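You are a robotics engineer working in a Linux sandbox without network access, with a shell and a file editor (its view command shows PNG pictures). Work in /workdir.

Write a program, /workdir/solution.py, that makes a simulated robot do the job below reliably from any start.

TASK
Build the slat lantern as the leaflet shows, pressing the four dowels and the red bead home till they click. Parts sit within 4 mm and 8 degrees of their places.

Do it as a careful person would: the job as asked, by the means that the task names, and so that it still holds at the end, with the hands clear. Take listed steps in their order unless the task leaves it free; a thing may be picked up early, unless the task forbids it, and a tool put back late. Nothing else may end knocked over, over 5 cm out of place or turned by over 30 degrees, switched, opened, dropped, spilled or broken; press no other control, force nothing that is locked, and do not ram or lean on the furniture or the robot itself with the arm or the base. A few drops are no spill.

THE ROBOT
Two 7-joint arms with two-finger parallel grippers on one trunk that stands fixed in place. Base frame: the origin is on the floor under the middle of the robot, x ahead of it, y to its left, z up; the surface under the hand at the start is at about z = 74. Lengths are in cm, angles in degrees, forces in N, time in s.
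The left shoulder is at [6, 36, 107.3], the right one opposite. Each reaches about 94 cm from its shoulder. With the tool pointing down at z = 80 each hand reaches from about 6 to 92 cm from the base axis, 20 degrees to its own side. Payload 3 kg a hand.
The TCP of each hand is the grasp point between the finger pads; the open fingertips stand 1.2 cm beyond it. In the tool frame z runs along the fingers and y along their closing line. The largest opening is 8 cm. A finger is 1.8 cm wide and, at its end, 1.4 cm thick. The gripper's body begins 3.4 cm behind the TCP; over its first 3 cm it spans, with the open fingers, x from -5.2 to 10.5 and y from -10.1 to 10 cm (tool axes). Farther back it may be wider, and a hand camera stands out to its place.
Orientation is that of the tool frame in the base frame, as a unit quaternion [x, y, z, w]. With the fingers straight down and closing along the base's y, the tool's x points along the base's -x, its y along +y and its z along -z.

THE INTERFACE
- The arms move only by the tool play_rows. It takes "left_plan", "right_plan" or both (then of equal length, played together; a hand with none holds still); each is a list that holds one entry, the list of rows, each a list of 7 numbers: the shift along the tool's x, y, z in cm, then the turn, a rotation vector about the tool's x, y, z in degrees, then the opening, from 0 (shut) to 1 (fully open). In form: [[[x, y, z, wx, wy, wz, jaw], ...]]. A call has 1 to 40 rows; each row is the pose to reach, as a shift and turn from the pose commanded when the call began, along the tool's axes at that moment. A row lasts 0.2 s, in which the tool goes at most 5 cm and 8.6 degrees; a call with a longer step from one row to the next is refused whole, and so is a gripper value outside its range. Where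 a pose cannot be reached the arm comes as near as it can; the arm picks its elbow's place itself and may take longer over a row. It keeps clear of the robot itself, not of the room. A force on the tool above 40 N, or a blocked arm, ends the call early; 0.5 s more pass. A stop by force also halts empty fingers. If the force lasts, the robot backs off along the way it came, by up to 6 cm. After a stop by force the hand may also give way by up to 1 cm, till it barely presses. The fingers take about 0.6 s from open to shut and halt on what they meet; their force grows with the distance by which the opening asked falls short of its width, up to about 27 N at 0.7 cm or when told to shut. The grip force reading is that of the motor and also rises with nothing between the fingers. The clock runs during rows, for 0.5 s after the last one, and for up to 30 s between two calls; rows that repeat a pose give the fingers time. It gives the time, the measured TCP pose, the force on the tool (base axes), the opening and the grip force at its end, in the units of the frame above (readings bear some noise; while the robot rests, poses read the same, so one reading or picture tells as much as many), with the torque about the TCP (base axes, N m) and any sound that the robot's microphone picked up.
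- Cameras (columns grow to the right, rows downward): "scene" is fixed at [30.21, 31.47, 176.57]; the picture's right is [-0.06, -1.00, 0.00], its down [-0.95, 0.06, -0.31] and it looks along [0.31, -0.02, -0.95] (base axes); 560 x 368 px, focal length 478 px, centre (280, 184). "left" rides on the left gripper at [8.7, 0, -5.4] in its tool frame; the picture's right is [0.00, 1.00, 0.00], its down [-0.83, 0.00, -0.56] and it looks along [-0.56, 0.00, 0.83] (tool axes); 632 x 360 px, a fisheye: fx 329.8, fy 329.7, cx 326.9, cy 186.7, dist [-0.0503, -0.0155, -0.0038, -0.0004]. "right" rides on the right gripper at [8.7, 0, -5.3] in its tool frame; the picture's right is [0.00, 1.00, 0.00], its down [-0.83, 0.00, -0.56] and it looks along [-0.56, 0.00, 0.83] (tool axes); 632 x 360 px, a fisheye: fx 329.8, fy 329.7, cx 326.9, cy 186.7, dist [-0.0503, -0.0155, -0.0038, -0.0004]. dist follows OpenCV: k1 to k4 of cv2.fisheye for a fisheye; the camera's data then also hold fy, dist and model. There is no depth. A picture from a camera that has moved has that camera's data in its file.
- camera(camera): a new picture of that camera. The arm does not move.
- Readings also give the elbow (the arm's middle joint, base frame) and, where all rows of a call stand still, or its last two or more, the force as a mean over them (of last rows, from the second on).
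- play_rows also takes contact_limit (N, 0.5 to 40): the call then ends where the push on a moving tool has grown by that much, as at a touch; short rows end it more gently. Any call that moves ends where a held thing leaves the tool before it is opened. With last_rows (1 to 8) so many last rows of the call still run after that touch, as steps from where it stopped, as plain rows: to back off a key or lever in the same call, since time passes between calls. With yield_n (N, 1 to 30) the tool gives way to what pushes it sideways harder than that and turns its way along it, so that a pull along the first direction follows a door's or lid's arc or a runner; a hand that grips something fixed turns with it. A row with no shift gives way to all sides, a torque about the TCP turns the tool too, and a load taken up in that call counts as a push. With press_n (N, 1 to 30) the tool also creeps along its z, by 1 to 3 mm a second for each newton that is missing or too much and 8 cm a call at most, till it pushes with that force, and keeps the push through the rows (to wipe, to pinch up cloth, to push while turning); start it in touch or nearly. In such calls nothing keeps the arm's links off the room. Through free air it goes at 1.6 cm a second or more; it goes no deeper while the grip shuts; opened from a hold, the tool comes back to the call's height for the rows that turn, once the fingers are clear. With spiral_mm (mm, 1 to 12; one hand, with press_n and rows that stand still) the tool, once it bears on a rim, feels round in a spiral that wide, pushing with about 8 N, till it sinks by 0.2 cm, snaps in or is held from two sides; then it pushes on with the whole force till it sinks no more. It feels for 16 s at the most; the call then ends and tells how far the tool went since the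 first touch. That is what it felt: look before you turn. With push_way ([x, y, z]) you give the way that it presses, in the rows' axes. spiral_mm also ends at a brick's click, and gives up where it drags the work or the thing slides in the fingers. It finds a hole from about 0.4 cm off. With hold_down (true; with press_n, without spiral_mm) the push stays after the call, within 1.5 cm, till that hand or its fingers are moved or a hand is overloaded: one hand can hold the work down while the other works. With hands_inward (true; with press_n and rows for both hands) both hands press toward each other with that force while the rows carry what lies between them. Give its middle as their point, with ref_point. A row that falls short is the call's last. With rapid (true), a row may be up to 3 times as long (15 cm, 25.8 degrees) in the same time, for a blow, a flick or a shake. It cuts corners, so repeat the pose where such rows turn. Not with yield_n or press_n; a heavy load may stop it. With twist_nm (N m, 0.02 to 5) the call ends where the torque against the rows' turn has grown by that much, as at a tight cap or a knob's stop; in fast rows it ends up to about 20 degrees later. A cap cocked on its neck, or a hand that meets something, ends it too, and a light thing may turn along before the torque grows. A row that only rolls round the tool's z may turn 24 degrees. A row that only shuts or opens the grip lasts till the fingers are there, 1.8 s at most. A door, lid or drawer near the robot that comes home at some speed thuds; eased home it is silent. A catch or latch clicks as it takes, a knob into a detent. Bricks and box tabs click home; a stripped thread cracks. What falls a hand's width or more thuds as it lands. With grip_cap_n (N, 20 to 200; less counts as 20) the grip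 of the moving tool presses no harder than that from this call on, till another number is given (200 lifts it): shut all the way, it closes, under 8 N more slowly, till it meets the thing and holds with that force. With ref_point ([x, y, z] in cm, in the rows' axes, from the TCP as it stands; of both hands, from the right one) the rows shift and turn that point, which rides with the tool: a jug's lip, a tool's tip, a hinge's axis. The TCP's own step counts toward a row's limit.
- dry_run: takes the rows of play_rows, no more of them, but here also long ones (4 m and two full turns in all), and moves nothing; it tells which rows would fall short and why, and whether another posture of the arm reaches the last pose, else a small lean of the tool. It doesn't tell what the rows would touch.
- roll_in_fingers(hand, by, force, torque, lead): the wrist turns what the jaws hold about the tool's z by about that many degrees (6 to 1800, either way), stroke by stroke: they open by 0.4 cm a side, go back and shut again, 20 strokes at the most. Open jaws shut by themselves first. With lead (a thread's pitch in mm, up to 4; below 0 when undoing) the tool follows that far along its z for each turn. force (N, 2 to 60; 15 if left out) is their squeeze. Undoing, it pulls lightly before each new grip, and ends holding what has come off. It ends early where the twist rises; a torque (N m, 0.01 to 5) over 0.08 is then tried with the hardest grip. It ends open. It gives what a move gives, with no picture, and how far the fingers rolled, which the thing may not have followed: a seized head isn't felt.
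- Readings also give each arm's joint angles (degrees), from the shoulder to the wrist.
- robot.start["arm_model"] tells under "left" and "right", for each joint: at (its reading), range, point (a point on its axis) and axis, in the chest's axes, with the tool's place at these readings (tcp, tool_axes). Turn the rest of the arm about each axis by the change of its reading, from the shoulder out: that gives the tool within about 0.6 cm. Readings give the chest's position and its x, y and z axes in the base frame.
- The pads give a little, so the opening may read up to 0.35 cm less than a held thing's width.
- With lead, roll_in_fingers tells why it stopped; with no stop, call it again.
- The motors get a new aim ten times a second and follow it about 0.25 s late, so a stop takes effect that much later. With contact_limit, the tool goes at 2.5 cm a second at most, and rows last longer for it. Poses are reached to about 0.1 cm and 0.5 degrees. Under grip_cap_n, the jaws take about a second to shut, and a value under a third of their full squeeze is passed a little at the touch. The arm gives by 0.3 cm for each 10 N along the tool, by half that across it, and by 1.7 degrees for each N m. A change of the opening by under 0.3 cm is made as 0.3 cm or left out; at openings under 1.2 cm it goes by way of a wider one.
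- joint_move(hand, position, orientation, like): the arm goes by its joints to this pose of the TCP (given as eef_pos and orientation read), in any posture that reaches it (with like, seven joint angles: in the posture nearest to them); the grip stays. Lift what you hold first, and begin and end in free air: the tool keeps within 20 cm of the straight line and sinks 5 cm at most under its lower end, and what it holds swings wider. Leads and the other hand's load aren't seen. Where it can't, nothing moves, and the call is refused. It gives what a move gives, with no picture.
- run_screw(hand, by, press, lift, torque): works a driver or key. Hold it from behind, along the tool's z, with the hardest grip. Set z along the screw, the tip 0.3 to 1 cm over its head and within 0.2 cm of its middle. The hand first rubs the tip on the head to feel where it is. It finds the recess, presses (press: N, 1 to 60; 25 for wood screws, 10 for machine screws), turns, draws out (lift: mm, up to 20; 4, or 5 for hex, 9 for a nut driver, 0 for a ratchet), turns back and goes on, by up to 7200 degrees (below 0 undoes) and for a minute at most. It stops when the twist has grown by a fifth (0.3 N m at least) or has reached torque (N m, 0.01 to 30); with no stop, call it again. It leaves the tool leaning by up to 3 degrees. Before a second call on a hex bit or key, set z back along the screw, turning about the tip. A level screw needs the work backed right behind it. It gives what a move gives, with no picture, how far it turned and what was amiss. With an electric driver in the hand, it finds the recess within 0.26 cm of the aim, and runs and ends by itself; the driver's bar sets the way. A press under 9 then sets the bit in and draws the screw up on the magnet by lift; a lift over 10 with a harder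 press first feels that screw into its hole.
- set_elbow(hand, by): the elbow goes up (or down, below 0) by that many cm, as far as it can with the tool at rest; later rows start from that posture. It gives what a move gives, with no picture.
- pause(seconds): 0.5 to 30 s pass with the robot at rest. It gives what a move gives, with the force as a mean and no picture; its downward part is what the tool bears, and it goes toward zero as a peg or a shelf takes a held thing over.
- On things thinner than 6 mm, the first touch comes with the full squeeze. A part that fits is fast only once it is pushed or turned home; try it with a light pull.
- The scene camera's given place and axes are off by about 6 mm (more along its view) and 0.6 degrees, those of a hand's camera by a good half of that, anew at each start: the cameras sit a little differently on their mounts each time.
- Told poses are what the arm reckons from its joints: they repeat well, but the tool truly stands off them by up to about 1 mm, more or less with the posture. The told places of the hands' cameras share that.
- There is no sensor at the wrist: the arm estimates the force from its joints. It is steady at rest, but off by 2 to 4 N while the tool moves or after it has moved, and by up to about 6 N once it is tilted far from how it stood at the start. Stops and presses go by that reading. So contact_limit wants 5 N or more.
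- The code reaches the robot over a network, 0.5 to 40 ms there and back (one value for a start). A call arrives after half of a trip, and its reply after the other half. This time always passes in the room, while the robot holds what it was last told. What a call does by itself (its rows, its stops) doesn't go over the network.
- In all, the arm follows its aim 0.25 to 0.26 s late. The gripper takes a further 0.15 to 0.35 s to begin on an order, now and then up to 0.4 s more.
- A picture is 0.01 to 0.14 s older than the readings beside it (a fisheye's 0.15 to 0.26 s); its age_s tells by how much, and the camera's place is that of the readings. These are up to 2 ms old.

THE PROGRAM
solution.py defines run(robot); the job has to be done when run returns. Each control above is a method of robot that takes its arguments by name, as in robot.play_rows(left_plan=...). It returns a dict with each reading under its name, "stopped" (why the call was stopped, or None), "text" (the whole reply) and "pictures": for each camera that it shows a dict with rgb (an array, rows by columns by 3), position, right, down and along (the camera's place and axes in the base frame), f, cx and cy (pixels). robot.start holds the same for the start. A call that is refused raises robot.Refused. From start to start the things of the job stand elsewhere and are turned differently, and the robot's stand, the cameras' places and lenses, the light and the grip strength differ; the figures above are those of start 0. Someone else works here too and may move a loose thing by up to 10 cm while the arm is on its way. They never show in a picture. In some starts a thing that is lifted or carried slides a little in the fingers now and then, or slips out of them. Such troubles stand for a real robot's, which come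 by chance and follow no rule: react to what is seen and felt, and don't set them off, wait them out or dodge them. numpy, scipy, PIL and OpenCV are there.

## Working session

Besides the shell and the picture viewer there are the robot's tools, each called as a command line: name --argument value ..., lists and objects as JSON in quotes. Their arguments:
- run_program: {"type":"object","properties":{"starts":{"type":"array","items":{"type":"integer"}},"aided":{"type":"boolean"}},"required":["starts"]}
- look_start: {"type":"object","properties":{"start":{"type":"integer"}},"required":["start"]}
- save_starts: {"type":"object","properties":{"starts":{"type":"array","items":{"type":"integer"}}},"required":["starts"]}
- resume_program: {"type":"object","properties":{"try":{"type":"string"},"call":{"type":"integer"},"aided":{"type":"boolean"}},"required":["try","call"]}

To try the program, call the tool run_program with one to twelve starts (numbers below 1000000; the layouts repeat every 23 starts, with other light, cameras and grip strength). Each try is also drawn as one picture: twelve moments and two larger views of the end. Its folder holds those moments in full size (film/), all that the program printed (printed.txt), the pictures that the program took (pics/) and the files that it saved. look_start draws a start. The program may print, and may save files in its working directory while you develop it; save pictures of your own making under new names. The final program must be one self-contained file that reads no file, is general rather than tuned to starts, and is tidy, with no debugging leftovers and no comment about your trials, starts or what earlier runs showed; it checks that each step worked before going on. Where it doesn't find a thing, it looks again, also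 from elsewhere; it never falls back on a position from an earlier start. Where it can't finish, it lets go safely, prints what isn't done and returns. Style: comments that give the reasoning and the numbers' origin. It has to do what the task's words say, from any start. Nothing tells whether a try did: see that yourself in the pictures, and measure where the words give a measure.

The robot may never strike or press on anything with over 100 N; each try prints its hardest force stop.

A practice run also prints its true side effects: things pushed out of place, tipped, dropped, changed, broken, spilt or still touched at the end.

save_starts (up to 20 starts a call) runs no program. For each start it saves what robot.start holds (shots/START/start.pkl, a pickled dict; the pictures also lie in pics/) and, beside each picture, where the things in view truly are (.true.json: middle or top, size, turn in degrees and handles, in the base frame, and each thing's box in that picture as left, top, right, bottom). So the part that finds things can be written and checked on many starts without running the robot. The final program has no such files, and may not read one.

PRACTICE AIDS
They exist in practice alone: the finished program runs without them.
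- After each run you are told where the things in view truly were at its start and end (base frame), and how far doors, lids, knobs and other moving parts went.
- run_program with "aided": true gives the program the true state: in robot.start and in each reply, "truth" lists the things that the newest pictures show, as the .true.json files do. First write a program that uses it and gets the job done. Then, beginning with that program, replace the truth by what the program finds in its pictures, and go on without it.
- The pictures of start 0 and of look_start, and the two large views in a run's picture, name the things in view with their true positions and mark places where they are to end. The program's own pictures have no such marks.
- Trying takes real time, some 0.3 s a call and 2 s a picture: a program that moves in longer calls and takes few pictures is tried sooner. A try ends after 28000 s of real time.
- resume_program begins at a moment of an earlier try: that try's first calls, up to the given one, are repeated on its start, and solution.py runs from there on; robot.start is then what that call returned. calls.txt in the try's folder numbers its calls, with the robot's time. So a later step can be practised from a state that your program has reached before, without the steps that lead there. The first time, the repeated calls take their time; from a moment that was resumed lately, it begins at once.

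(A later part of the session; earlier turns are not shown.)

```bash
cd /workdir
ls runs/033_start152 | head -30; grep -n "stopped\|force" runs/033_start152/replies.txt | grep -v "mean force\|wrist_force\|finger_force" | head -60
```

```text
calls.txt
film
film.png
pics
printed.txt
replies.txt
s0030_over_tea_light.jpg
s0035_aim_tea_light.jpg
s0037_aim_tea_light.jpg
s0042_sits_tea_light.jpg
s0046_over_blue_slat.jpg
s0052_put_blue_slat.jpg
s0060_over_shade.jpg
s0065_aim_shade.jpg
s0067_aim_shade.jpg
s0072_sits_shade.jpg
s0075_over_dowel.jpg
s0083_aim_dowel.jpg
s0097_sits_dowel.jpg
s0101_over_dowel.jpg
s0109_aim_dowel.jpg
s0124_sits_dowel.jpg
s0128_over_dowel.jpg
s0136_aim_dowel.jpg
s0150_sits_dowel.jpg
s0154_over_dowel.jpg
s0162_aim_dowel.jpg
s0175_sits_dowel.jpg
s0180_over_red_slat.jpg
s0186_aim_red_slat.jpg
1094:stopped in row 19 (left hand): the force on the tool changed by as much as was asked; the commanded pose now lies on the row's line, as far along as the tool got
1371:stopped in row 10 (left hand): the force on the tool changed by as much as was asked; the commanded pose now lies on the row's line, as far along as the tool got
1842:stopped in row 9 (left hand): the force on the tool changed by as much as was asked; the commanded pose now lies on the row's line, as far along as the tool got
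2334:stopped in row 10 (left hand): the force on the tool changed by as much as was asked; the commanded pose now lies on the row's line, as far along as the tool got
2805:stopped in row 10 (left hand): the force on the tool changed by as much as was asked; the commanded pose now lies on the row's line, as far along as the tool got
6220:stopped in row 10 (left hand): the force on the tool changed by as much as was asked; the commanded pose now lies on the row's line, as far along as the tool got
6557:stopped in row 1 (left hand): the force on the tool passed its limit at 92 N (the readings are from after the stop); the commanded pose is now the measured one
6702:stopped in row 10 (left hand): the force on the tool changed by as much as was asked; the commanded pose now lies on the row's line, as far along as the tool got
```

```bash
cd /workdir; cat dev/parts/10_head.py dev/parts/40_arms.py
```

```text
"""Builds the slat lantern of the leaflet.

The order is the leaflet's: tea light, shade, four dowels, five crosswise pairs of slats (red,
orange, yellow, green, blue), roof, bead. The left hand builds; the right hand fetches what lies
beyond the left one's reach and lends its camera for a second view.

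Every part has a model of its shape. The models are fitted to the edges in the hands' pictures,
which gives the places of the parts on the table, in the fingers and on the lantern, and also the
small errors of the cameras' mounts. The same models, with those of the arms and the room, tell
which grips and ways are free.

Lengths are in cm, angles in degrees, forces in N; places are in the robot's base frame.
"""
import copy
import itertools
import re
from collections import Counter, namedtuple
from functools import cached_property, lru_cache

import cv2
import numpy as np
from scipy import ndimage
from scipy.spatial.transform import Rotation

# ---------------------------------------------------------------------------------------------
# Measures. The table's height is given; the parts were measured in calibrated close-ups.
# ---------------------------------------------------------------------------------------------
TABLE = 74.0
BASE_SIDE, BASE_HIGH = 12.8, 2.4
RING_RADIUS, RING_HIGH = 2.5, 0.55
HOLE = 4.3  # the holes of base, slats and roof lie this far from the middle, along each side
SLAT_LONG, SLAT_WIDE, SLAT_HIGH = 11.2, 1.8, 1.5
DOWEL_RADIUS, DOWEL_LONG = 0.4, 10.2
DOWEL_SUNK = 1.45  # how deep a dowel that is home stands in the base
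RACK_LONG, RACK_WIDE, RACK_HIGH = 15.2, 2.9, 2.35
RACK_PITCH, RACK_FLOOR = 4.0, 0.4
LIGHT_RADIUS, LIGHT_HIGH, FLAME_RADIUS, FLAME_TOP = 1.88, 1.8, 0.35, 3.5
SHADE_RADIUS, SHADE_HIGH = 2.9, 6.6
ROOF_SIDE, ROOF_HIGH = 11.2, 0.4
KNOB_RADIUS, KNOB_TOP, PIN_RADIUS, PIN_TOP = 1.2, 2.6, 0.25, 3.6
BEAD_RADIUS, BEAD_HIGH = 1.0, 2.1
LAYERS = ("red", "orange", "yellow", "green", "blue")

UP = np.array([0.0, 0.0, 1.0])
DOWN = np.diag([-1.0, 1.0, -1.0])  # the tool with its fingers down, its camera toward the robot


class Trouble(Exception):
    """A step that has not worked."""


def turn(axis, degrees):
    """The rotation matrix about "x", "y" or "z"."""
    c, s = np.cos(np.radians(degrees)), np.sin(np.radians(degrees))
    return np.array({"x": [[1, 0, 0], [0, c, -s], [0, s, c]],
                     "y": [[c, 0, s], [0, 1, 0], [-s, 0, c]],
                     "z": [[c, -s, 0], [s, c, 0], [0, 0, 1]]}[axis])


def from_vector(degrees):
    return cv2.Rodrigues(np.radians(np.asarray(degrees, float)))[0]


def to_vector(rot):
    return Rotation.from_matrix(rot).as_rotvec(degrees=True)


def norm(v):
    return np.sqrt(np.einsum("...i,...i", v, v))


def cross(a, b):
    return a[..., [1, 2, 0]] * b[..., [2, 0, 1]] - a[..., [2, 0, 1]] * b[..., [1, 2, 0]]


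def unit(v):
    return v / (norm(v)[..., None] + 1e-12)


def wrap(degrees, period=360.0):
    return (degrees + period / 2) % period - period / 2


def heading(v):
    return np.degrees(np.arctan2(v[1], v[0]))


def angle_between(a, b):
    return np.degrees(np.arccos(np.clip(np.dot(unit(a), unit(b)), -1, 1)))


class Pose:
    """A place and an orientation. a @ b is the pose b, given in the frame of a."""

    def __init__(self, pos=(0, 0, 0), rot=np.eye(3)):
        self.pos, self.rot = np.array(pos, float), np.array(rot, float)

    def __matmul__(self, other):
        return Pose(self.pos + self.rot @ other.pos, self.rot @ other.rot)

    def inverse(self):
        return Pose(-self.rot.T @ self.pos, self.rot.T)

    def outward(self, points):
        return np.asarray(points, float) @ self.rot.T + self.pos

    def inward(self, points):
        return (np.asarray(points, float) - self.pos) @ self.rot

    def shifted(self, by):
        return Pose(self.pos + by, self.rot)

    def lifted(self, by):
        return self.shifted(UP * by)

    def close_to(self, other, within=0.4):
        """Whether the poses agree to within so many cm, and to 5 degrees for each cm."""
        return norm(self.pos - other.pos) < within and norm(to_vector(self.rot.T @ other.rot)) < 5 * within

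    @property
    def yaw(self):
        return heading(self.rot[:, 0])

    @property
    def tilt(self):
        return angle_between(self.rot[:, 2], UP)


def standing(x, y, yaw=0.0, z=TABLE):
    return Pose([x, y, z], turn("z", yaw))


def tool(pos, yaw=0.0, pitch=0.0):
    """A pose of the tool. A pitch about its closing line lowers the camera and tilts its view up."""
    return Pose(pos, turn("z", yaw) @ turn("y", -pitch) @ DOWN)


def frame(pos, z, x):
    """The pose with this z axis whose x axis lies toward x."""
    z = unit(z)
    x = unit(x - z * np.dot(x, z))
    return Pose(pos, np.array([x, cross(z, x), z]).T)


def swing(a, b):
    """The shortest turn, as a rotation vector, that takes the direction a to the direction b."""
    return unit(cross(a, b)) * angle_between(a, b)
# ---------------------------------------------------------------------------------------------
# The arms
# ---------------------------------------------------------------------------------------------
# From the arm's model: the wrist joint lies 20.7 behind the TCP and 8.8 off the tool's axis, on
# the shoulder's side. Upper arm and forearm span 71.9 when straight; at 71 the elbow still bends
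# by 18 degrees.
WRIST_BACK, WRIST_OFF = 20.7, 8.8
UPPER_ARM, FOREARM, STRETCH = 32.66, 39.28, 71.0
# The last joint goes from -209 to 119. Near its ends the arm swings its elbow out, toward the wall.
ROLL_MIDDLE, ROLL_PLAY = -45.0, 150.0
LEAST_STEEP = np.cos(np.radians(50))  # leaning farther, the wrist nears the end of its bend and flips
# With the third joint near 90 degrees and the upper arm upright, the elbow flips out to the side.
TWIST_EASY, TWIST_MOST = 25.0, 50.0
ROW_TURN = 7.5  # of the 8.6 degrees that a row may turn


class Linkage:
    """An arm's joints, from its given model, in order to tell beforehand where its elbow will go."""

    def __init__(self, start, side):
        model = start["arm_model"][side]
        chest = Pose(start["chest position"], np.array(start["chest axes"]).T)
        self.zero, self.limits = np.array(model["at"]), np.array(model["range"])
        self.points, self.axes = chest.outward(model["point"]), unit(np.array(model["axis"]) @ chest.rot.T)
        self.tool = chest @ Pose(model["tcp"], np.array(model["tool_axes"]).T)

    def chain(self, joints):
        """The tool's pose, and a point and the direction of each joint's axis."""
        link, points, axes = Pose(), [], []
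        for point, axis, angle in zip(self.points, self.axes, joints - self.zero):
            points.append(link.outward(point))
            axes.append(link.rot @ axis)
            rot = from_vector(axis * angle)
            link = link @ Pose(point - rot @ point, rot)
        return link @ self.tool, np.array(points), np.array(axes)

    def rates(self, joints):
        """The tool's pose, and how it shifts and turns for a degree of each joint."""
        pose, points, axes = self.chain(joints)
        return pose, np.vstack([np.radians(cross(axes, pose.pos - points)).T, axes.T])

    def follow(self, joints, pose):
        """The joints after a step to a pose near by.

        The robot takes the least change of the joints that gets it there, so that its elbow swings
        out by up to 10 cm as the hand turns; this tells the elbow's place to about 0.3 cm.
        """
        now, rates = self.rates(joints)
        return joints + np.linalg.pinv(rates) @ np.r_[pose.pos - now.pos, to_vector(pose.rot @ now.rot.T)]

    def swings(self, joints, sense):
        """Postures, 8 degrees apart, as the elbow swings one way round while the tool stays put."""
        pose, rates = self.rates(joints)
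        last = sense * np.linalg.svd(rates)[2][-1]
        for _ in range(12):
            idle = np.linalg.svd(self.rates(joints)[1])[2][-1]
            last = idle * np.sign(idle @ last)
            joints = self.follow(self.follow(joints + 8 * last, pose), pose)
            yield joints

    def leeway(self, joints):
        """How far all joints are from the ends of their ranges."""
        return np.minimum(joints - self.limits[:, 0], self.limits[:, 1] - joints).min()


class Arm:
    """One arm: its readings, its shape and its moves.

    load is what it holds, in the tool frame, and source is that thing as it stood before.
    """

    def __init__(self, robot, side):
        self.robot, self.side = robot, side
        self.sign = 1 if side == "left" else -1
        self.shoulder = np.array([6.0, 36.0 * self.sign, 107.3])
        # Its rest is out of the other hand's way and, on the left, clear of the wall and the door.
        self.rest = tool([52, 34 if side == "left" else -42, TABLE + 29])
        self.camera, self.jaw, self.clicked = Camera(), 1.0, False
        self.load = self.source = None
        # The wrist's housing stands out by 12.5 toward the other arm and by 5.8 on the outer side.
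        # The forearm joins it on the inner side and fills out toward the elbow.
        inner, outer = -12.5 * self.sign, 5.8 * self.sign
        self.wrist_shape = Thing("wrist", Pose(), [post(5.4, *sorted((inner, outer)))])
        self.forearm_shape = Thing("forearm", Pose(), [
            Box([-5.5, min(inner, edge), start], [5.5, max(inner, edge), end])
            for edge, start, end in ((0, 3, 11), (outer / 2, 11, 17), (outer, 17, 28))])
        # The elbow's housing stands out by 13 on the outer side; it is given 2.5 to spare.
        self.elbow_shape = Thing("elbow", Pose(), [post(7, *sorted((0, 15.5 * self.sign)))])
        self.linkage = Linkage(robot.start, side)
        self.note(robot.start)

    def note(self, reply):
        def reading(name):
            return np.array(reply[f"{self.side}_{name}"], float)

        self.pose = Pose(reading("eef_pos"), Rotation.from_quat(reading("orientation")).as_matrix())
        self.width, self.force = float(reading("width")), reading("wrist_force")
        self.joints = reading("joint angles")
        self.elbow = reading("elbow")  # DEV
        self.clicked |= bool(re.search(r"heard:.*(snap|click)", reply["text"]))
        self.text = reply["text"]  # DEV

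    # --- geometry ---
    def roll(self, pose):
        """The last joint's angle at a pose, from the middle of its range."""
        return wrap(self.sign * heading(pose.inward(self.shoulder)) - ROLL_MIDDLE)

    def spare(self, pose):
        """How much farther the arm could stretch than it has to."""
        x, y, z = pose.inward(self.shoulder)
        return STRETCH - np.hypot(np.hypot(x, y) - WRIST_OFF, z + WRIST_BACK)

    def reaches(self, pose):
        return self.spare(pose) >= 0 and abs(self.roll(pose)) <= ROLL_PLAY and -pose.rot[2, 2] > LEAST_STEEP

    def plain_posture(self, pose):
        """The joints at a pose, for an arm that comes there straight from the posture that it began in."""
        joints = self.linkage.zero
        for step in self.line(self.linkage.tool, pose, 4):
            joints = self.linkage.follow(joints, step)
        return joints

    def can_lean(self, pose, space):
        """Whether the joints allow a pose, with the wrist neither flipped over nor turned into something.
        That is in doubt only where the tool leans far."""
        if angle_between(pose.rot[:, 2], -UP) < 38:
            return True
        joints = self.plain_posture(pose)
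        return (self.linkage.leeway(joints) > 9 and abs(joints[2]) < TWIST_MOST and abs(joints[4]) < 100
                and not space.touched(self.limbs(pose, joints)[0], 0))

    def drawn_in(self, pose):
        """The pose, shifted toward the shoulder as far as it takes to reach it."""
        while self.spare(pose) < 0:
            pose = pose.shifted(0.5 * unit((self.shoulder - pose.pos) * [1, 1, 0]))
        return pose

    def usual_posture(self, pose):
        """Wrist and elbow at a pose, with the elbow up, and turned inward if the hand is far out."""
        toward = self.shoulder - [0, 15 * self.sign * (pose.pos[1] * self.sign > 40), 0]
        wrist = frame(pose.outward([0, 0, -WRIST_BACK]), pose.rot[:, 2], toward - pose.pos).outward([WRIST_OFF, 0, 0])
        span = norm(self.shoulder - wrist)
        rise = np.arccos(min((FOREARM ** 2 + span ** 2 - UPPER_ARM ** 2) / (2 * FOREARM * span), 1))
        return wrist, frame(wrist, toward - wrist, UP).outward(FOREARM * np.array([np.sin(rise), 0, np.cos(rise)]))

    def limbs(self, pose, joints=None):
        """Wrist and forearm at a pose; where the joints are known, the elbow as well."""
        if joints is None:
            (wrist, elbow), known = self.usual_posture(pose), []
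        else:
            _, points, axes = self.linkage.chain(joints)
            wrist, elbow = points[5], points[3]
            hinge = axes[3] * np.sign(self.linkage.axes[3, 1])
            known = [self.elbow_shape.at(frame(elbow, hinge, UP))]
        across = cross(pose.rot[:, 2], wrist - pose.pos)
        return [self.wrist_shape.at(frame(wrist, across, pose.rot[:, 2])),
                self.forearm_shape.at(frame(wrist, elbow - wrist, cross(across, elbow - wrist))), *known]

    def body(self):
        """The whole arm as it stands."""
        return [self.finger_pair(fat=0.3), HAND.at(self.pose), *self.limbs(self.pose, self.joints)]

    def resting_body(self):
        return [HAND.at(self.rest), *self.limbs(self.rest)]

    def finger_pair(self, pose=None, width=None, fat=0.0):
        width = self.width if width is None else width
        return fingers(round(width, 1), fat).at(pose or self.pose)

    def carried(self, pose=None):
        return self.load.at((pose or self.pose) @ self.load.pose)

    def line(self, start, goal, pace):
        """Poses from start to goal, pace apart, with half steps at both ends.

        The turn about the vertical goes the way round that the last joint allows.
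        """
        leans = [swing(-UP, p.rot[:, 2]) for p in (start, goal)]
        yaws = []
        for pose, lean in zip((start, goal), leans):
            middle = heading(pose.pos - self.shoulder) + self.sign * ROLL_MIDDLE
            yaws.append(middle + wrap(heading((from_vector(-lean) @ pose.rot @ DOWN)[:, 0]) - middle))
        turned = abs(yaws[1] - yaws[0]) + norm(leans[1] - leans[0])
        count = int(np.ceil(max(norm(goal.pos - start.pos) / pace, turned / ROW_TURN, 1)))
        shares = [*((np.arange(count) + 0.5) / count), 1.0]
        return [Pose(start.pos + s * (goal.pos - start.pos),
                     from_vector(leans[0] + s * (leans[1] - leans[0]))
                     @ turn("z", yaws[0] + s * (yaws[1] - yaws[0])) @ DOWN) for s in shares]

    # --- moves ---
    def play(self, poses, **options):
        """Goes through poses; gives the reason of a stop, or None.

        Rows are reckoned from the measured pose: in free air it is the commanded one, and after a
        stop or a press it is all that is known.
        """
        while poses:
            back, rows = self.pose.inverse(), []
            for pose in poses[:40]:
                step = back @ pose
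                rows.append([*map(float, step.pos), *map(float, to_vector(step.rot)), self.jaw])
                if norm(rows[-1][3:6]) > 165:  # a rotation vector flips over at 180 degrees
                    break
            poses = poses[len(rows):]
            try:
                reply = self.robot.play_rows(**{self.side + "_plan": [rows]}, **options)
            except self.robot.Refused as refusal:
                raise Trouble(f"a move of the {self.side} hand was refused ({refusal})") from None
            self.note(reply)
            if reply["stopped"]:
                return reply["stopped"]
        return None

    def move(self, *goals, pace=3.5, settle=0, **options):
        """Goes along straight lines; settle is a number of rows to stand still for at the end."""
        poses = [self.pose]
        for goal in goals:
            poses += self.line(poses[-1], goal, pace)
        return self.play(poses[1:] + poses[-1:] * settle, **options)

    def leap(self, pose, joints):
        """Goes by the joints to a pose and a posture; gives the reason of a failure, or None."""
        try:
            reply = self.robot.joint_move(
                hand=self.side, position=pose.pos.tolist(), like=joints.tolist(),
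                orientation=Rotation.from_matrix(pose.rot).as_quat().tolist())
        except self.robot.Refused as refusal:
            return str(refusal)
        self.note(reply)
        trace("posture", self.joints, self.joints - joints, self.elbow)  # DEV
        return reply["stopped"] or ("it took another posture" if abs(self.joints - joints).max() > 6 else None)

    def set_fingers(self, width, **options):
        """Opens to a width; 0 shuts them."""
        self.jaw = float(np.clip(width / 8, 0, 1))
        self.play([self.pose] * 3, **options)

    def picture(self):
        return self.robot.camera(camera=self.side)["pictures"][self.side]
```

```bash
cd /workdir; sed -n 6440,6600p runs/033_start152/replies.txt | grep -v "^right\|chest\|elbow\|joint ang" | cut -c1-230; tail -60 runs/033_start152/trace.txt | cut -c1-220
```

```text
left joints allow a turn about the tool's z of: [240.0, -130.0]
[388] play_rows {'contact_limit': 7.0}
time_s: 783.0
left_eef_pos: [73.02, 14.28, 88.29]
left_orientation: [0.121, 0.993, 0.001, 0.003]
left_wrist_force: [-0.3, 1.7, 6.9]
left_ft_torque: [-0.07, -0.31, -0.08]
left_width: 2.0
left_finger_force: 28.0
left joints allow a turn about the tool's z of: [240.0, -140.0]
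[389] play_rows {}
time_s: 783.9
left_eef_pos: [73.03, 14.28, 88.27]
left_orientation: [0.121, 0.993, 0.002, 0.002]
left_wrist_force: [-2.4, 2.7, 12.0]
left_ft_torque: [-0.07, -0.31, -0.09]
left_width: 2.0
left_finger_force: 28.3
left joints allow a turn about the tool's z of: [240.0, -140.0]
[390] play_rows {}
time_s: 784.8
left_eef_pos: [73.05, 14.28, 88.22]
left_orientation: [0.121, 0.993, 0.0, -0.003]
left_wrist_force: [-3.5, 0.7, 15.6]
left_ft_torque: [-0.03, -0.35, -0.1]
left_width: 2.0
left_finger_force: 27.8
left joints allow a turn about the tool's z of: [240.0, -140.0]
[391] play_rows {}
time_s: 785.7
left_eef_pos: [73.07, 14.28, 87.88]
left_orientation: [0.122, 0.993, -0.001, 0.001]
left_wrist_force: [-1.2, 1.1, 13.7]
left_ft_torque: [-0.25, -0.42, -0.11]
left_width: 2.0
left_finger_force: 28.4
left joints allow a turn about the tool's z of: [240.0, -140.0]
[392] play_rows {}
time_s: 786.3
left_eef_pos: [73.05, 14.34, 87.92]
left_orientation: [0.122, 0.993, 0.0, -0.003]
left_wrist_force: [-0.7, 0.1, -1.2]
left_ft_torque: [0.02, -0.19, -0.11]
left_width: 2.0
left_finger_force: 28.0
left joints allow a turn about the tool's z of: [240.0, -140.0]
stops so far: 1, the hardest at 92 N
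stopped in row 1 (left hand): the force on the tool passed its limit at 92 N (the readings are from after the stop); the commanded pose is now the measured one
[393] play_rows {}
time_s: 788.0
left_eef_pos: [73.13, 14.29, 87.84]
left_orientation: [0.122, 0.993, 0.0, -0.001]
left_wrist_force: [-0.3, 0.7, -0.4]
left_mean force: [-0.68, 0.62, 0.41]
left_ft_torque: [-0.03, -0.18, -0.07]
left_width: 2.8
left_finger_force: 0.1
left joints allow a turn about the tool's z of: [240.0, -140.0]
stops so far: 1, the hardest at 92 N
[394] play_rows {}
time_s: 790.0
left_eef_pos: [73.1, 14.28, 94.39]
left_orientation: [0.122, 0.993, -0.001, -0.001]
left_wrist_force: [-0.3, 0.4, -2.6]
left_mean force: [-0.23, 0.29, -2.51]
left_ft_torque: [-0.09, -0.03, -0.13]
left_width: 2.8
left_finger_force: 0.1
[355] travel left 12 None [68.61 14.2  88.4 ] [ -4.9  36.   27.3 100.2 -21.   48.9 -56.8] [ 30.69  34.32 128.49]
[356] lantern 0.73 [0.03 0.03 0.  ] -0.07 
[356] load blue slat 1.00 (-0.15,-0.06,0.04 r[0.2 0.3 0. ])
[356] aim [ 0.1   0.17 -0.04] [ 0.56 -0.08 -0.37] [ -4.9  36.   27.3 100.2 -21.   48.9 -56.8]
[358] lower None [ 0.05 -0.05  0.02] [0.5 0.5 0.3] 1.77
[359] lantern 0.71 [ 0.04 -0.04  0.  ] -0.07 
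[359] load blue slat 0.97 (0.02,0.02,0.02 r[-0.3 -1.  -0. ])
[359] in (-0.02,-0.01,0.63 r[-0.2 -1.1 -0.9]) 1.07
[362] lantern 0.70 [-0.    0.01  0.  ] -0.03 
[362] sits blue slat 0.97 [ 0.03 -0.   -0.02] (-0.00,4.27,8.38 r[ 0.   0.  -0.7]) top [-0.    4.27  9.88]
[362] ===== roof : build roof left [ 63.63 -13.56  74.  ] 0 0 3.90 (0.00,0.00,9.90 r[ -0.  -0. -90.])
[365] travel left 2 None [ 63.68 -13.55  82.62] [ 28.2  57.7  18.8  68.1 -18.5  56.7   8.2] [ 31.98  19.11 117.6 ]
[366] refit roof 0.93 [0.08 0.08 0.  ] 0.23
[367] down None [-0.04  0.03 -0.01] [ 0.3  1.4 -0.3] [ 29.7  64.9  17.   64.5 -19.4  53.2   8.3]
[368] gripped roof 2.25 [-0.7  0.5  0.4] (-0.05,0.00,2.09 r[ 61.4 169.2   0. ])
[369] lifted None 2.25 [ 0.3  0.2 -3.3]
[370] travel left 8 None [73.03 14.25 88.98] [  3.2  40.6  18.3  88.5 -15.2  53.4 -12.3] [ 32.31  31.91 126.21]
[371] lantern 0.83 [-0.08  0.02  0.  ] 0.01 
[371] load roof 0.88 (-0.12,0.01,0.08 r[-0.2 -0.1 -0.5])
[371] aim [-0.02  0.11 -0.22] [-0.15  0.22  0.56] [  3.2  40.6  18.3  88.5 -15.2  53.4 -12.3]
[373] lower stopped in row 10 (left hand): the force on the tool changed by as much as was asked; the commanded pose now lies on the row's line, as far along as the tool got [0.04 0.   0.37] [-0.4  0.1  0.8] 2.25
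[374] lantern 0.69 [ 0.01 -0.01  0.  ] 0.08 
[374] load roof 0.82 (-0.01,-0.02,0.00 r[-0.  -0.1  0.1])
[374] in (0.02,-0.02,0.07 r[-0.2 -0.2 -0.2]) 0.33
[377] lantern 0.63 [-0.02 -0.05  0.  ] -0.15 
[377] sits roof 0.82 [-0.01  0.01  0.03] (0.00,0.01,9.93 r[ -0.3   0.  -90. ]) top [ 0.01  0.02 13.53]
[377] sits roof 0.82 [-0. -0. -0.] (0.00,0.00,9.93 r[ -0.3   0.  -90.1]) top [ 0.02  0.02 13.53]
[377] ===== bead : build bead left [61.14  4.56 74.  ] 0 0 3.50 (0.00,0.00,12.50 r[  -0.   -0. -105.])
[380] travel left 2 None [61.04  4.48 82.17] [ 14.2  36.3  16.2 107.5 -15.1  38.2  24.7] [ 29.79  27.6  128.08]
[381] refit bead 1.00 [-0.06  0.06  0.  ] 0.00
[382] down None [ 0.05  0.03 -0.03] [-1.5  0.   0. ] [ 16.1  44.2  13.6 105.2 -17.1  32.6  25.8]
[383] gripped bead 2.00 [-0.6  1.3 -0.6] (0.04,-0.00,1.62 r[ -0.  179.9   0. ])
[384] lifted None 2.00 [-0.8  1.6 -2.8]
[385] travel left 12 None [72.93 14.31 90.87] [  4.7  38.3  16.3  88.8 -12.2  54.6  10.7] [ 31.49  31.59 127.19]
[386] lantern 0.67 [0.01 0.01 0.  ] -0.02 
[386] sits roof 0.89 [ 0.01 -0.02 -0.01] (-0.01,-0.00,9.92 r[ -0.2  -0.2 -90. ]) top [-0.01  0.01 13.52]
[386] load bead 0.92 (-0.05,-0.04,-0.00 r[0. 0. 0.])
[386] aim [ 0.09  0.   -0.13] [0.13 0.05 0.26] [  4.7  38.3  16.3  88.8 -12.2  54.6  10.7]
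[388] lower None [ 0.   -0.03  0.45] [-0.3  1.7  6.9] 2.00
[389] press None False [ 0.01 -0.04  0.13] [ 0.18 -0.32 -0.02] [-2.4  2.7 12. ] 2.00
[390] press None False [ 0.03 -0.04  0.08] [ 0.02  0.27 -0.02] [-3.5  0.7 15.6] 2.00
[391] press None False [ 0.05 -0.04 -0.26] [-0.14 -0.17 -0.13] [-1.2  1.1 13.7] 2.00
[392] eased [ 0.03  0.02 -0.22] [-0.7  0.1 -1.2]
[395] lantern 0.63 [ 0.02 -0.04  0.  ] 0.18 
[395] sits roof 0.87 [ 0.11 -0.   -0.02] (-0.01,-0.11,9.90 r[ -0.1  -0.1 -89.7]) top [-0.01 -0.1  13.5 ]
[395] sits bead 0.95 [0.14 0.02 0.07] (0.02,-0.14,12.57 r[  -0.   -0. -105.]) top [ 0.02 -0.14 14.67]
[397] travel left 2 None [73.09 14.31 98.34] [  4.6  33.4  16.9  85.3 -10.3  62.7   8.8] [ 29.71  31.7  129.29]
[398] refit base 0.68 [-0.01 -0.03  0.  ] -0.10
[399] down None [ 0.01 -0.03 -0.02] [0.2 0.5 0.2] [  5.3  37.8  15.8  88.1 -11.6  55.7   9.2]
[400] lower stopped in row 10 (left hand): the force on the tool changed by as much as was asked; the commanded pose now lies on the row's line, as far along as the tool got [0.05 0.02 0.6 ] [-0.6  0.   0.5] 0.00
[401] press None False [0.   0.02 0.17] [-0.03 -0.23 -0.19] [1.3 0.  4.1] 0.00
[402] press None False [ 0.01 -0.02  0.16] [-0.13 -0.1   0.4 ] [-1.   0.9  7.9] 0.00
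[403] press None False [ 0.03 -0.05  0.16] [-0.11  0.02 -0.07] [-2.1  1.3 11. ] 0.00
[404] press None False [ 0.03 -0.04  0.16] [-0.24 -0.08 -0.07] [-1.7  0.5 15.3] 0.00
[405] press None False [ 0.05 -0.06  0.15] [ 0.18 -0.37 -0.19] [-1.8  0.5 17.8] 0.00
[406] press None True [ 0.03 -0.04  0.05] [-0.02 -0.11  0.17] [-0.6 -1.7 21.7] 0.00
[407] eased [-0.07  0.    0.09] [0.1 0.8 0.8]
[410] lantern 0.69 [ 0.02 -0.    0.  ] 0.02 
[410] sits roof 0.88 [ 0.01 -0.    0.01] (-0.02,-0.12,9.91 r[ -0.2  -0.  -89.7]) top [-0.01 -0.11 13.51]
[410] sits bead 0.93 [-0.01  0.    0.  ] (-0.01,-0.09,12.50 r[0. 0. 0.]) top [-0.01 -0.09 14.6 ]
```

```bash
cd /workdir; ls runs/033_start159 | grep -v "^s0\|^state"; cat runs/033_start159/printed.txt | tail -5; tail -30 runs/033_start159/replies.txt | cut -c1-300; for r in runs/033_start15[39]; do echo $r; grep "sits dowel\|sits roof\|sits bead\|sits blue" $r/trace.txt | cut -c1-200; done
```

```text
calls.txt
film
film.png
pics
printed.txt
replies.txt
solution.py
trace.txt
the red slat has slipped out of the fingers
the left hand was stopped on its way (stopped in row 4 (left hand): the held thing left the tool; the commanded pose is now the measured one)
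The lantern is built.
right_joint angles: [4.5, -11.8, -11.7, 138.1, -2.9, 53.2, -5.4]
right_elbow: [7.61, -37.49, 139.91]
left joints allow a turn about the tool's z of: [240.0, -120.0]
chest position: [-0.0, 0.0, 107.31]
chest axes: [[1.0, 0.0, 0.0], [0.0, 1.0, 0.0], [0.0, 0.0, 1.0]]
[480] camera {'camera': 'left'}
taken
[481] play_rows {}
time_s: 1067.6
left_eef_pos: [52.06, 34.02, 103.0]
left_orientation: [0.002, 1.0, -0.001, 0.0]
left_wrist_force: [0.4, 0.1, 0.9]
left_mean force: [-0.02, 0.17, 0.93]
left_ft_torque: [-0.06, 0.11, 0.13]
left_width: 2.79
left_finger_force: 0.1
left_joint angles: [-0.6, -12.0, 3.0, 138.5, 0.8, 53.5, 1.6]
left_elbow: [7.5, 35.61, 139.9]
right_eef_pos: [52.02, -41.98, 102.97]
right_orientation: [-0.002, 1.0, 0.0, 0.003]
right_wrist_force: [-1.7, 1.1, -0.2]
right_mean force: [-1.81, 1.03, -0.27]
right_ft_torque: [-0.13, -0.14, 0.08]
right_width: 3.18
right_finger_force: 0.1
right_joint angles: [4.5, -11.8, -11.7, 138.1, -2.9, 53.2, -5.4]
right_elbow: [7.61, -37.49, 139.91]
left joints allow a turn about the tool's z of: [210.0, -120.0]
chest position: [-0.0, 0.0, 107.31]
chest axes: [[1.0, 0.0, 0.0], [0.0, 1.0, 0.0], [0.0, 0.0, 1.0]]
runs/033_start153
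[81] sits dowel 0.78 [ 0.01 -0.    0.  ] (-4.27,-4.26,0.95 r[   0.7    0.3 -105. ]) top [-4.33 -4.36 11.15]
[107] sits dowel 0.83 [ 0.03 -0.01  0.  ] (4.32,-4.34,0.95 r[   0.3   -0.4 -105. ]) top [ 4.25 -4.32 11.15]
[133] sits dowel 0.83 [-0.01 -0.01  0.  ] (-4.30,4.34,0.95 r[   0.3    0.2 -120. ]) top [-4.32  4.29 11.15]
[158] sits dowel 0.79 [ 0.02 -0.01  0.  ] (4.32,4.36,0.95 r[   1.     0.6 -105. ]) top [ 4.26  4.19 11.15]
[340] sits blue slat 0.94 [ 0.01 -0.02 -0.04] (-0.02,-4.31,8.36 r[0.  0.  0.1]) top [-0.02 -4.31  9.86]
[356] sits blue slat 0.97 [ 0.05 -0.01 -0.03] (-0.01,4.25,8.37 r[  0.    0.  179.3]) top [-0.01  4.25  9.87]
[371] sits roof 0.76 [0.03 0.01 0.01] (0.00,-0.03,9.91 r[-0.1  0.1  0.1]) top [ 0.01 -0.03 13.51]
[371] sits roof 0.75 [ 0.  0. -0.] (0.00,-0.03,9.90 r[-0.1  0.1  0.1]) top [ 0.01 -0.03 13.5 ]
[380] sits roof 0.77 [ 0.01 -0.   -0.01] (-0.00,-0.05,9.90 r[-0.2  0.1  0.2]) top [ 0.01 -0.04 13.5 ]
[391] sits roof 0.70 [ 0.11 -0.01 -0.01] (-0.01,-0.15,9.89 r[-0.  -0.1  0.2]) top [-0.01 -0.15 13.49]
[391] sits bead 0.93 [0.12 0.01 0.  ] (0.01,-0.12,12.50 r[  -0.   -0. -105.]) top [ 0.01 -0.12 14.6 ]
runs/033_start159
[94] sits dowel 0.81 [0. 0. 0.] (-4.29,-4.34,0.95 r[  -0.3   -0.4 -105. ]) top [-4.3  -4.27 11.15]
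[123] sits dowel 0.88 [ 0.04 -0.01  0.  ] (4.28,-4.38,0.95 r[  -0.4   -0.4 -105. ]) top [ 4.29 -4.3  11.15]
[148] sits dowel 0.87 [-0.01 -0.01  0.  ] (-4.28,4.36,0.95 r[   0.7    0.4 -120. ]) top [-4.34  4.26 11.15]
[175] sits dowel 0.71 [ 0.02 -0.01  0.  ] (4.33,4.35,0.95 r[   1.     0.4 -105. ]) top [ 4.24  4.21 11.15]
[396] sits blue slat 0.00 [0. 0. 0.] (-0.00,-4.30,8.40 r[ 0.  0. -0.]) top [-0.  -4.3  9.9]
[396] sits blue slat 0.00 [0. 0. 0.] (0.00,4.30,8.40 r[ 0.  0. -0.]) top [0.  4.3 9.9]
[413] sits blue slat 0.94 [ 0.01  0.   -0.01] (0.00,-4.31,8.39 r[ 0.   0.  -0.1]) top [ 0.   -4.31  9.89]
[429] sits blue slat 0.95 [ 0.04  0.03 -0.01] (0.03,4.26,8.39 r[ 0.   0.  -0.2]) top [0.03 4.26 9.89]
[464] sits roof 0.86 [-0.02 -0.    0.07] (0.00,0.01,9.97 r[ -0.2  -0.2 -89.9]) top [-0.    0.02 13.57]
[464] sits roof 0.86 [-0.  0.  0.] (0.00,0.01,9.97 r[ -0.2  -0.2 -89.9]) top [-0.    0.02 13.57]
[473] sits roof 0.72 [ 0.06  0.   -0.05] (-0.00,-0.05,9.93 r[ -0.2  -0.2 -89.6]) top [ 0.   -0.03 13.53]
[480] sits roof 0.91 [0.24 0.01 0.02] (-0.00,-0.28,9.95 r[  0.   -0.  -89.6]) top [-0.01 -0.28 13.55]
[480] sits bead 0.97 [0.29 0.02 0.  ] (-0.00,-0.29,12.50 r[  -0.   -0. -105.]) top [-0.   -0.29 14.6 ]
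```

```bash
cd /workdir; cat dev/parts/80_hands.py dev/parts/90_job.py
```

```text
# ---------------------------------------------------------------------------------------------
# Handling parts
# ---------------------------------------------------------------------------------------------
def holds(arm, load):
    """Whether the opening is that of the load; the pads give by up to 0.35."""
    widths = [width_of(load), 2 * FLAME_RADIUS] if load.kind == "light" else [width_of(load)]
    return any(-0.5 < arm.width - width < 0.25 for width in widths)


def ways_to_sit(arm):
    """Starts for a fit of the load, each with its freedom and with how far it may lead.

    The pads leave a load free in their own plane only: it may slide down and swing about them.
    One view can't tell the bead's depth from its height, so it is first taken not to have slid.
    """
    load, pads = arm.carried(), arm.pose @ Pose([0, 0, PAD])
    if load.kind == "bead":
        yield load, (0.3, 0.1, 0, 0, 0, 0), 0.4
        yield load, (0.05, 0.1, 1, 0, 0.5, 0), 1.5
        return
    squeezed = np.abs(arm.load.pose.rot[1]).round()  # its axis along the closing line
    freedom = np.r_[1 - 0.9 * squeezed, (0.6 + 7.4 * squeezed) * [1, 1, not load.is_round]]
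    for slide, swung in [(0, 0), *itertools.product((0.8, 1.8), (0, -20, 20))]:
        pose = pads @ Pose(rot=turn("y", swung)) @ pads.inverse() @ load.pose.lifted(-slide)
        yield load.at(pose), (0.3, 0.3, 1, 3, 3, 3) if load.kind == "roof" else freedom, 5


class Handler(Planner):
    """Picks parts up, pushes them and puts them down."""

    def reach_for(self, arm, thing, pose, then=()):
        """Looks at a thing from above a grip, and goes down to that grip.

        then are the poses that are to follow, for which the elbow is set beforehand.
        """
        own = thing.pose.inverse() @ pose
        self.failed.append(pose)  # till it has worked
        self.travel(arm, arm.drawn_in(approach(pose)[0]), [pose, *then])
        view = self.look(arm)
        found = self.is_there(getattr(thing, "holder", thing), [view])
        snap("over " + thing.name, [view], [thing])  # DEV
        if not found:
            self.failed.pop()
            self.loose = [t for t in self.loose if t is not thing]
            raise Trouble(f"the {thing.name} isn't where it was")
        way = approach(thing.pose @ own)
        stopped = arm.move(way[1], way[-1], pace=0.5, settle=1, contact_limit=TOUCH)
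        trace("down", stopped, arm.pose.pos - way[-1].pos, arm.force, arm.joints)  # DEV
        if not arm.pose.close_to(way[-1]):
            arm.move(way[0])
            raise Trouble(f"the fingers met something on their way to the {thing.name}")
        self.failed.pop()

    @staticmethod
    def lower(arm, goal, pace=0.25, limit=7.0):
        """Goes down gently till it touches; gives how far short of the goal it ended."""
        stopped = arm.move(goal, pace=pace, contact_limit=limit)
        trace("lower", stopped, arm.pose.pos - goal.pos, arm.force, arm.width)  # DEV
        return arm.pose.pos[2] - goal.pos[2]

    @staticmethod
    def draw_back(arm):
        arm.move(arm.drawn_in(approach(arm.pose)[0]), pace=2, settle=2)

    def pick(self, arm, thing, grip, bound):
        """Grips and lifts a thing; bound is the pose that the thing is bound for."""
        arm.set_fingers(grip.opening)
        self.reach_for(arm, thing, grip.pose, [bound @ held(thing, grip.pose).pose.inverse()])
        pose = arm.pose
        for width in np.arange(grip.opening - 0.4, SLAT_WIDE, -0.4) if grip.skew else ():
            arm.set_fingers(width)  # shut at once, they would flick the slat away instead of turning it
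        arm.set_fingers(0, grip_cap_n=20 if thing.kind in FRAIL else 200)
        load = held(thing, pose, arm.width)
        trace("gripped", thing.name, arm.width, arm.force, load.pose)  # DEV
        if not holds(arm, load):
            self.failed.append(grip.pose)
            self.let_go(arm, grip.opening)
            raise Trouble(f"the fingers missed the {thing.name}")
        (self.loose if thing in self.loose else self.seated).remove(thing)
        arm.load, arm.source = load, thing
        stopped = arm.move(lift_off(thing, arm.pose), pace=1.2)
        trace("lifted", stopped, arm.width, arm.force)  # DEV
        self.check_grip(arm)
        # The opening can't tell where along its length a slat is held, and so how far it sticks out.
        if thing.kind == "slat" and thing.stands and not self.see_load(arm, [self.look(arm)]):
            self.failed.append(grip.pose)
            raise Trouble(f"the {thing.name} isn't held as it should be")

    @staticmethod
    def check_grip(arm):
        if not holds(arm, arm.load):
            raise Trouble(f"the {arm.load.name} has slipped out of the fingers")

    def let_go(self, arm, opening=None):
        """Opens by 0.4 on each side, unless an opening is given, and draws back."""
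        opening, arm.load = opening or width_of(arm.load) + 0.8, None
        arm.set_fingers(opening)
        self.draw_back(arm)

    def see_load(self, arm, views):
        """Finds how the load sits in the fingers, and tells if it could."""
        self.check_grip(arm)
        best, found = FOUND, None
        for start, freedom, farthest in ways_to_sit(arm):
            load = copy.copy(start)
            score = fit(load, views, freedom, self.things, (1.0, 0.5, 0.25, 0.15))
            trace("load", load.name, score, arm.carried().pose.inverse() @ load.pose)  # DEV
            if score > best and norm(load.middle - start.middle) < farthest:
                best, found = score, load
            if best > 0.52:  # false fits stay under this
                break
        if found:
            arm.load = found.at(arm.pose.inverse() @ found.pose)
        found or snap("noload", views, [arm.carried()])  # DEV
        return found is not None

    def put_down(self, arm, thing):
        """Stands the load where thing is: on the table, or back in the rack."""
        def end():
            turns = [thing.pose @ t @ arm.load.pose.inverse() for t in turns_of(thing)]
            return min(turns, key=lambda pose: norm(to_vector(pose.rot.T @ planned.rot)))

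        planned = thing.pose @ arm.load.pose.inverse()
        self.travel(arm, lift_off(thing, planned).lifted(slide_of(thing.name)), [planned])
        view = self.look(arm)
        self.see_load(arm, [view])  # one that points away from the camera is put down by touch alone
        snap("put " + arm.load.name, [view], [arm.carried(), thing])  # DEV
        arm.move(lift_off(thing, end()), pace=1)
        if self.lower(arm, end().lifted(-0.4)) > 1.2:
            arm.move(lift_off(thing, end()), pace=1)
            raise Trouble(f"something is in the way of the {thing.name}")
        self.check_grip(arm)
        (self.seated if isinstance(thing, Seated) else self.loose).append(thing)
        self.let_go(arm)
        if 5 < thing.pose.tilt < 30:
            thing.pose = thing.laid(thing.middle, UPRIGHT).pose
        if not self.is_there(getattr(thing, "holder", thing), [self.look(arm)]):
            raise Trouble(f"the {thing.name} hasn't stayed where it was put")

    def push(self, arm, slat, hook, push, length):
        """Pushes a slat along the table with the shut fingertips."""
        def stroke():
            return slat.pose.rot @ push.way

        arm.set_fingers(0)
        self.reach_for(arm, slat, hook.pose, [hook.pose.shifted(stroke() * length)])
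        if push.in_hole:
            self.lower(arm, arm.pose.lifted(-0.9), limit=5)
        start = arm.pose
        stopped = arm.move(start.shifted(stroke() * (length + HOOK_GAP)), pace=0.5, settle=1, contact_limit=TOUCH)
        gone = (arm.pose.pos - start.pos) @ stroke() - HOOK_GAP
        trace("pushed", stopped, length, gone, arm.force)  # DEV
        arm.move(arm.pose.shifted(-HOOK_GAP * stroke()))
        slat.pose = pushed(slat, push, max(gone, 0)).pose
        self.draw_back(arm)
        self.failed.append(hook.pose)  # should the slat not have followed, it is tried in another way
        view = self.look(arm)
        found = self.is_there(slat, [view], (1.6, 0.8, 0.4, 0.2))
        snap("pushed", [view], [slat])  # DEV
        if not found:
            raise Trouble(f"the {slat.name} hasn't gone where it was pushed")
# ---------------------------------------------------------------------------------------------
# The job
# ---------------------------------------------------------------------------------------------
STEPS = ("tea light", "shade", "dowel", *(colour + " slat" for colour in LAYERS), "roof", "bead")
MOST_MOVES, MOST_TROUBLES = 120, 8


class Builder(Fitter):
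    """Works through the leaflet, and takes stock anew whenever something has gone amiss."""

    def open_steps(self):
        done = [t for t in self.seated if is_built_in(t) and t.home]
        return [name for name in STEPS if places(name, done)]

    def next_option(self, name):
        """The next move toward putting in a part of this name."""
        parts = [t for t in self.things if t.name == name and not is_built_in(t)]
        if not parts:
            raise Trouble(f"no {name} is to be found")
        # What has fallen is seen to first, for it may lie on the lantern. What the lantern would hem
        # in is taken away while there is still room over the base. The farthest dowel takes the
        # most slanting grip, which suits the farthest hole.
        firsts = [([t], t.name == name) for t in self.loose
                  if not t.stands and (t.name == name or t.kind in ("dowel", "slat"))]
        if name in ("shade", "dowel"):
            firsts.append(([t for t in self.loose if self.hemmed_in(t)], False))
        if name == "dowel":
            firsts.append(([max(parts, key=lambda t: norm(t.pose.pos - self.left.shoulder))], True))
        moves = (self.first_move(*first, awkward) for first in [*firsts, (parts, True)] for awkward in (False, True))
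        options = itertools.chain(moves, (self.detour(t) for t in parts))
        for option in filter(None, options):
            return option
        self.failed.clear()
        raise Trouble(f"there is no way to get at the {name}")

    def advance(self, name):
        """Makes one move toward putting in a part of this name."""
        keep(self)  # DEV
        for part in self.on(self.base):
            if not part.home:
                return self.press_home(part)
        for arm in (self.left, self.right):
            if arm.load:
                return self.seat(arm) if arm.load.name == name else self.set_aside(arm)
        _, arm, thing, action, grip, goal, _ = self.next_option(name)
        trace("=====", name, ":", action, thing.name, arm.side, thing.pose.pos, grip.pitch, grip.offset, grip.opening, goal)  # DEV
        self.park(self.other(arm))
        if action == "push":
            self.push(arm, thing, grip, *goal)
        elif action == "shift":
            self.pick(arm, thing, grip, goal.lifted(2))
            self.set_aside(arm, goal)
        else:
            self.pick(arm, thing, grip, (self.base.pose @ goal).lifted(aim_height(name) - goal.pos[2]))
            self.seat(arm)

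    def set_aside(self, arm, goal=None):
        """Puts a load down: at a goal, or back where it came from, or else on a free spot; at worst
        just as it hangs from an upright hand."""
        load, source = arm.carried(), arm.source
        first = [goal] if goal else [source.pose] if source.stands or isinstance(source, Seated) else []
        rests = [rest for rest, _ in rests_for(load)] + [DOWN @ arm.load.pose.rot]
        spot = self.free_spot(arm, arm.load, itertools.chain(first, *(self.spots(load, r) for r in rests)))
        if spot is None:
            raise Trouble(f"there is no room to put the {load.name} down")
        in_rack = isinstance(source, Seated) and norm(spot.pos - source.pose.pos) < 0.1
        thing = source if in_rack else Thing(load.name, spot)
        thing.pose = spot
        self.park(self.other(arm))
        self.put_down(arm, thing)

    def free_hands(self):
        """Opens the fingers that have lost their load, and puts down what is still held, if it can."""
        for arm in (self.left, self.right):
            try:
                if arm.load and holds(arm, arm.load):
                    self.set_aside(arm)
            except Trouble as trouble:
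                print(trouble)
                trace("TROUBLE too", trouble)  # DEV
            if arm.load and not holds(arm, arm.load):
                self.let_go(arm, 4)

    def seek_missing(self, views):
        """Seeks the parts whose places aren't known. The one that was to go in next may have fallen in."""
        name = self.open_steps()[0]
        for place in places(name, self.on(self.base)) if self.named("base") else ():
            part = Seated(name, self.base, place)
            part.home = part.kind not in PRESSED
            if name in self.missing() and self.sits_right(part, best_views(part, views, [self.room.leaflet], 3)):
                self.seated.append(part)
        for name in self.missing():
            # The dowels are found with their rack; until then, its edges could be taken for them.
            if name in self.missing() and (name != "dowel" or self.named("rack")):
                self.seek(name, views)

    def recover(self):
        """Frees the hands and takes stock; if something stays missing, from other places as well."""
        self.free_hands()
        for offset in (0, ELSEWHERE):
            self.seek_missing(self.resurvey(offset))
            if not self.missing() or not self.open_steps():
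                return

    def build(self):
        """Goes on till all is done, or till too much has gone amiss over one part."""
        troubles, amiss = Counter(), bool(self.missing())
        for _ in range(MOST_MOVES):
            try:
                if amiss and self.open_steps():
                    self.recover()
                amiss = False
                if not self.open_steps():
                    return
                self.advance(self.open_steps()[0])
            except Trouble as trouble:
                print(trouble)
                trace("TROUBLE", trouble)  # DEV
                amiss, stage = True, sum(map(is_built_in, self.seated))
                troubles[stage] += 1
                if troubles[stage] > MOST_TROUBLES:
                    return

    def finish(self):
        """Empties the hands and takes them away. A load that has no place is let go where it touches down."""
        self.free_hands()
        for arm in (self.left, self.right):
            if arm.load:
                self.lower(arm, arm.pose.lifted(TABLE - arm.carried().lowest))
                self.let_go(arm)
        for arm in (self.left, self.right):
            self.park(arm)


def run(robot):
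    robot = Spy(robot)  # DEV
    builder = Builder(robot)
    builder.survey = lambda survey=builder.survey: resumed(builder) or survey()  # DEV
    try:
        builder.survey()
        builder.build()
        builder.finish()
    except Trouble as trouble:
        print(trouble)
    undone = builder.open_steps()
    print("Not done: " + ", ".join(undone) if undone else "The lantern is built.")
```

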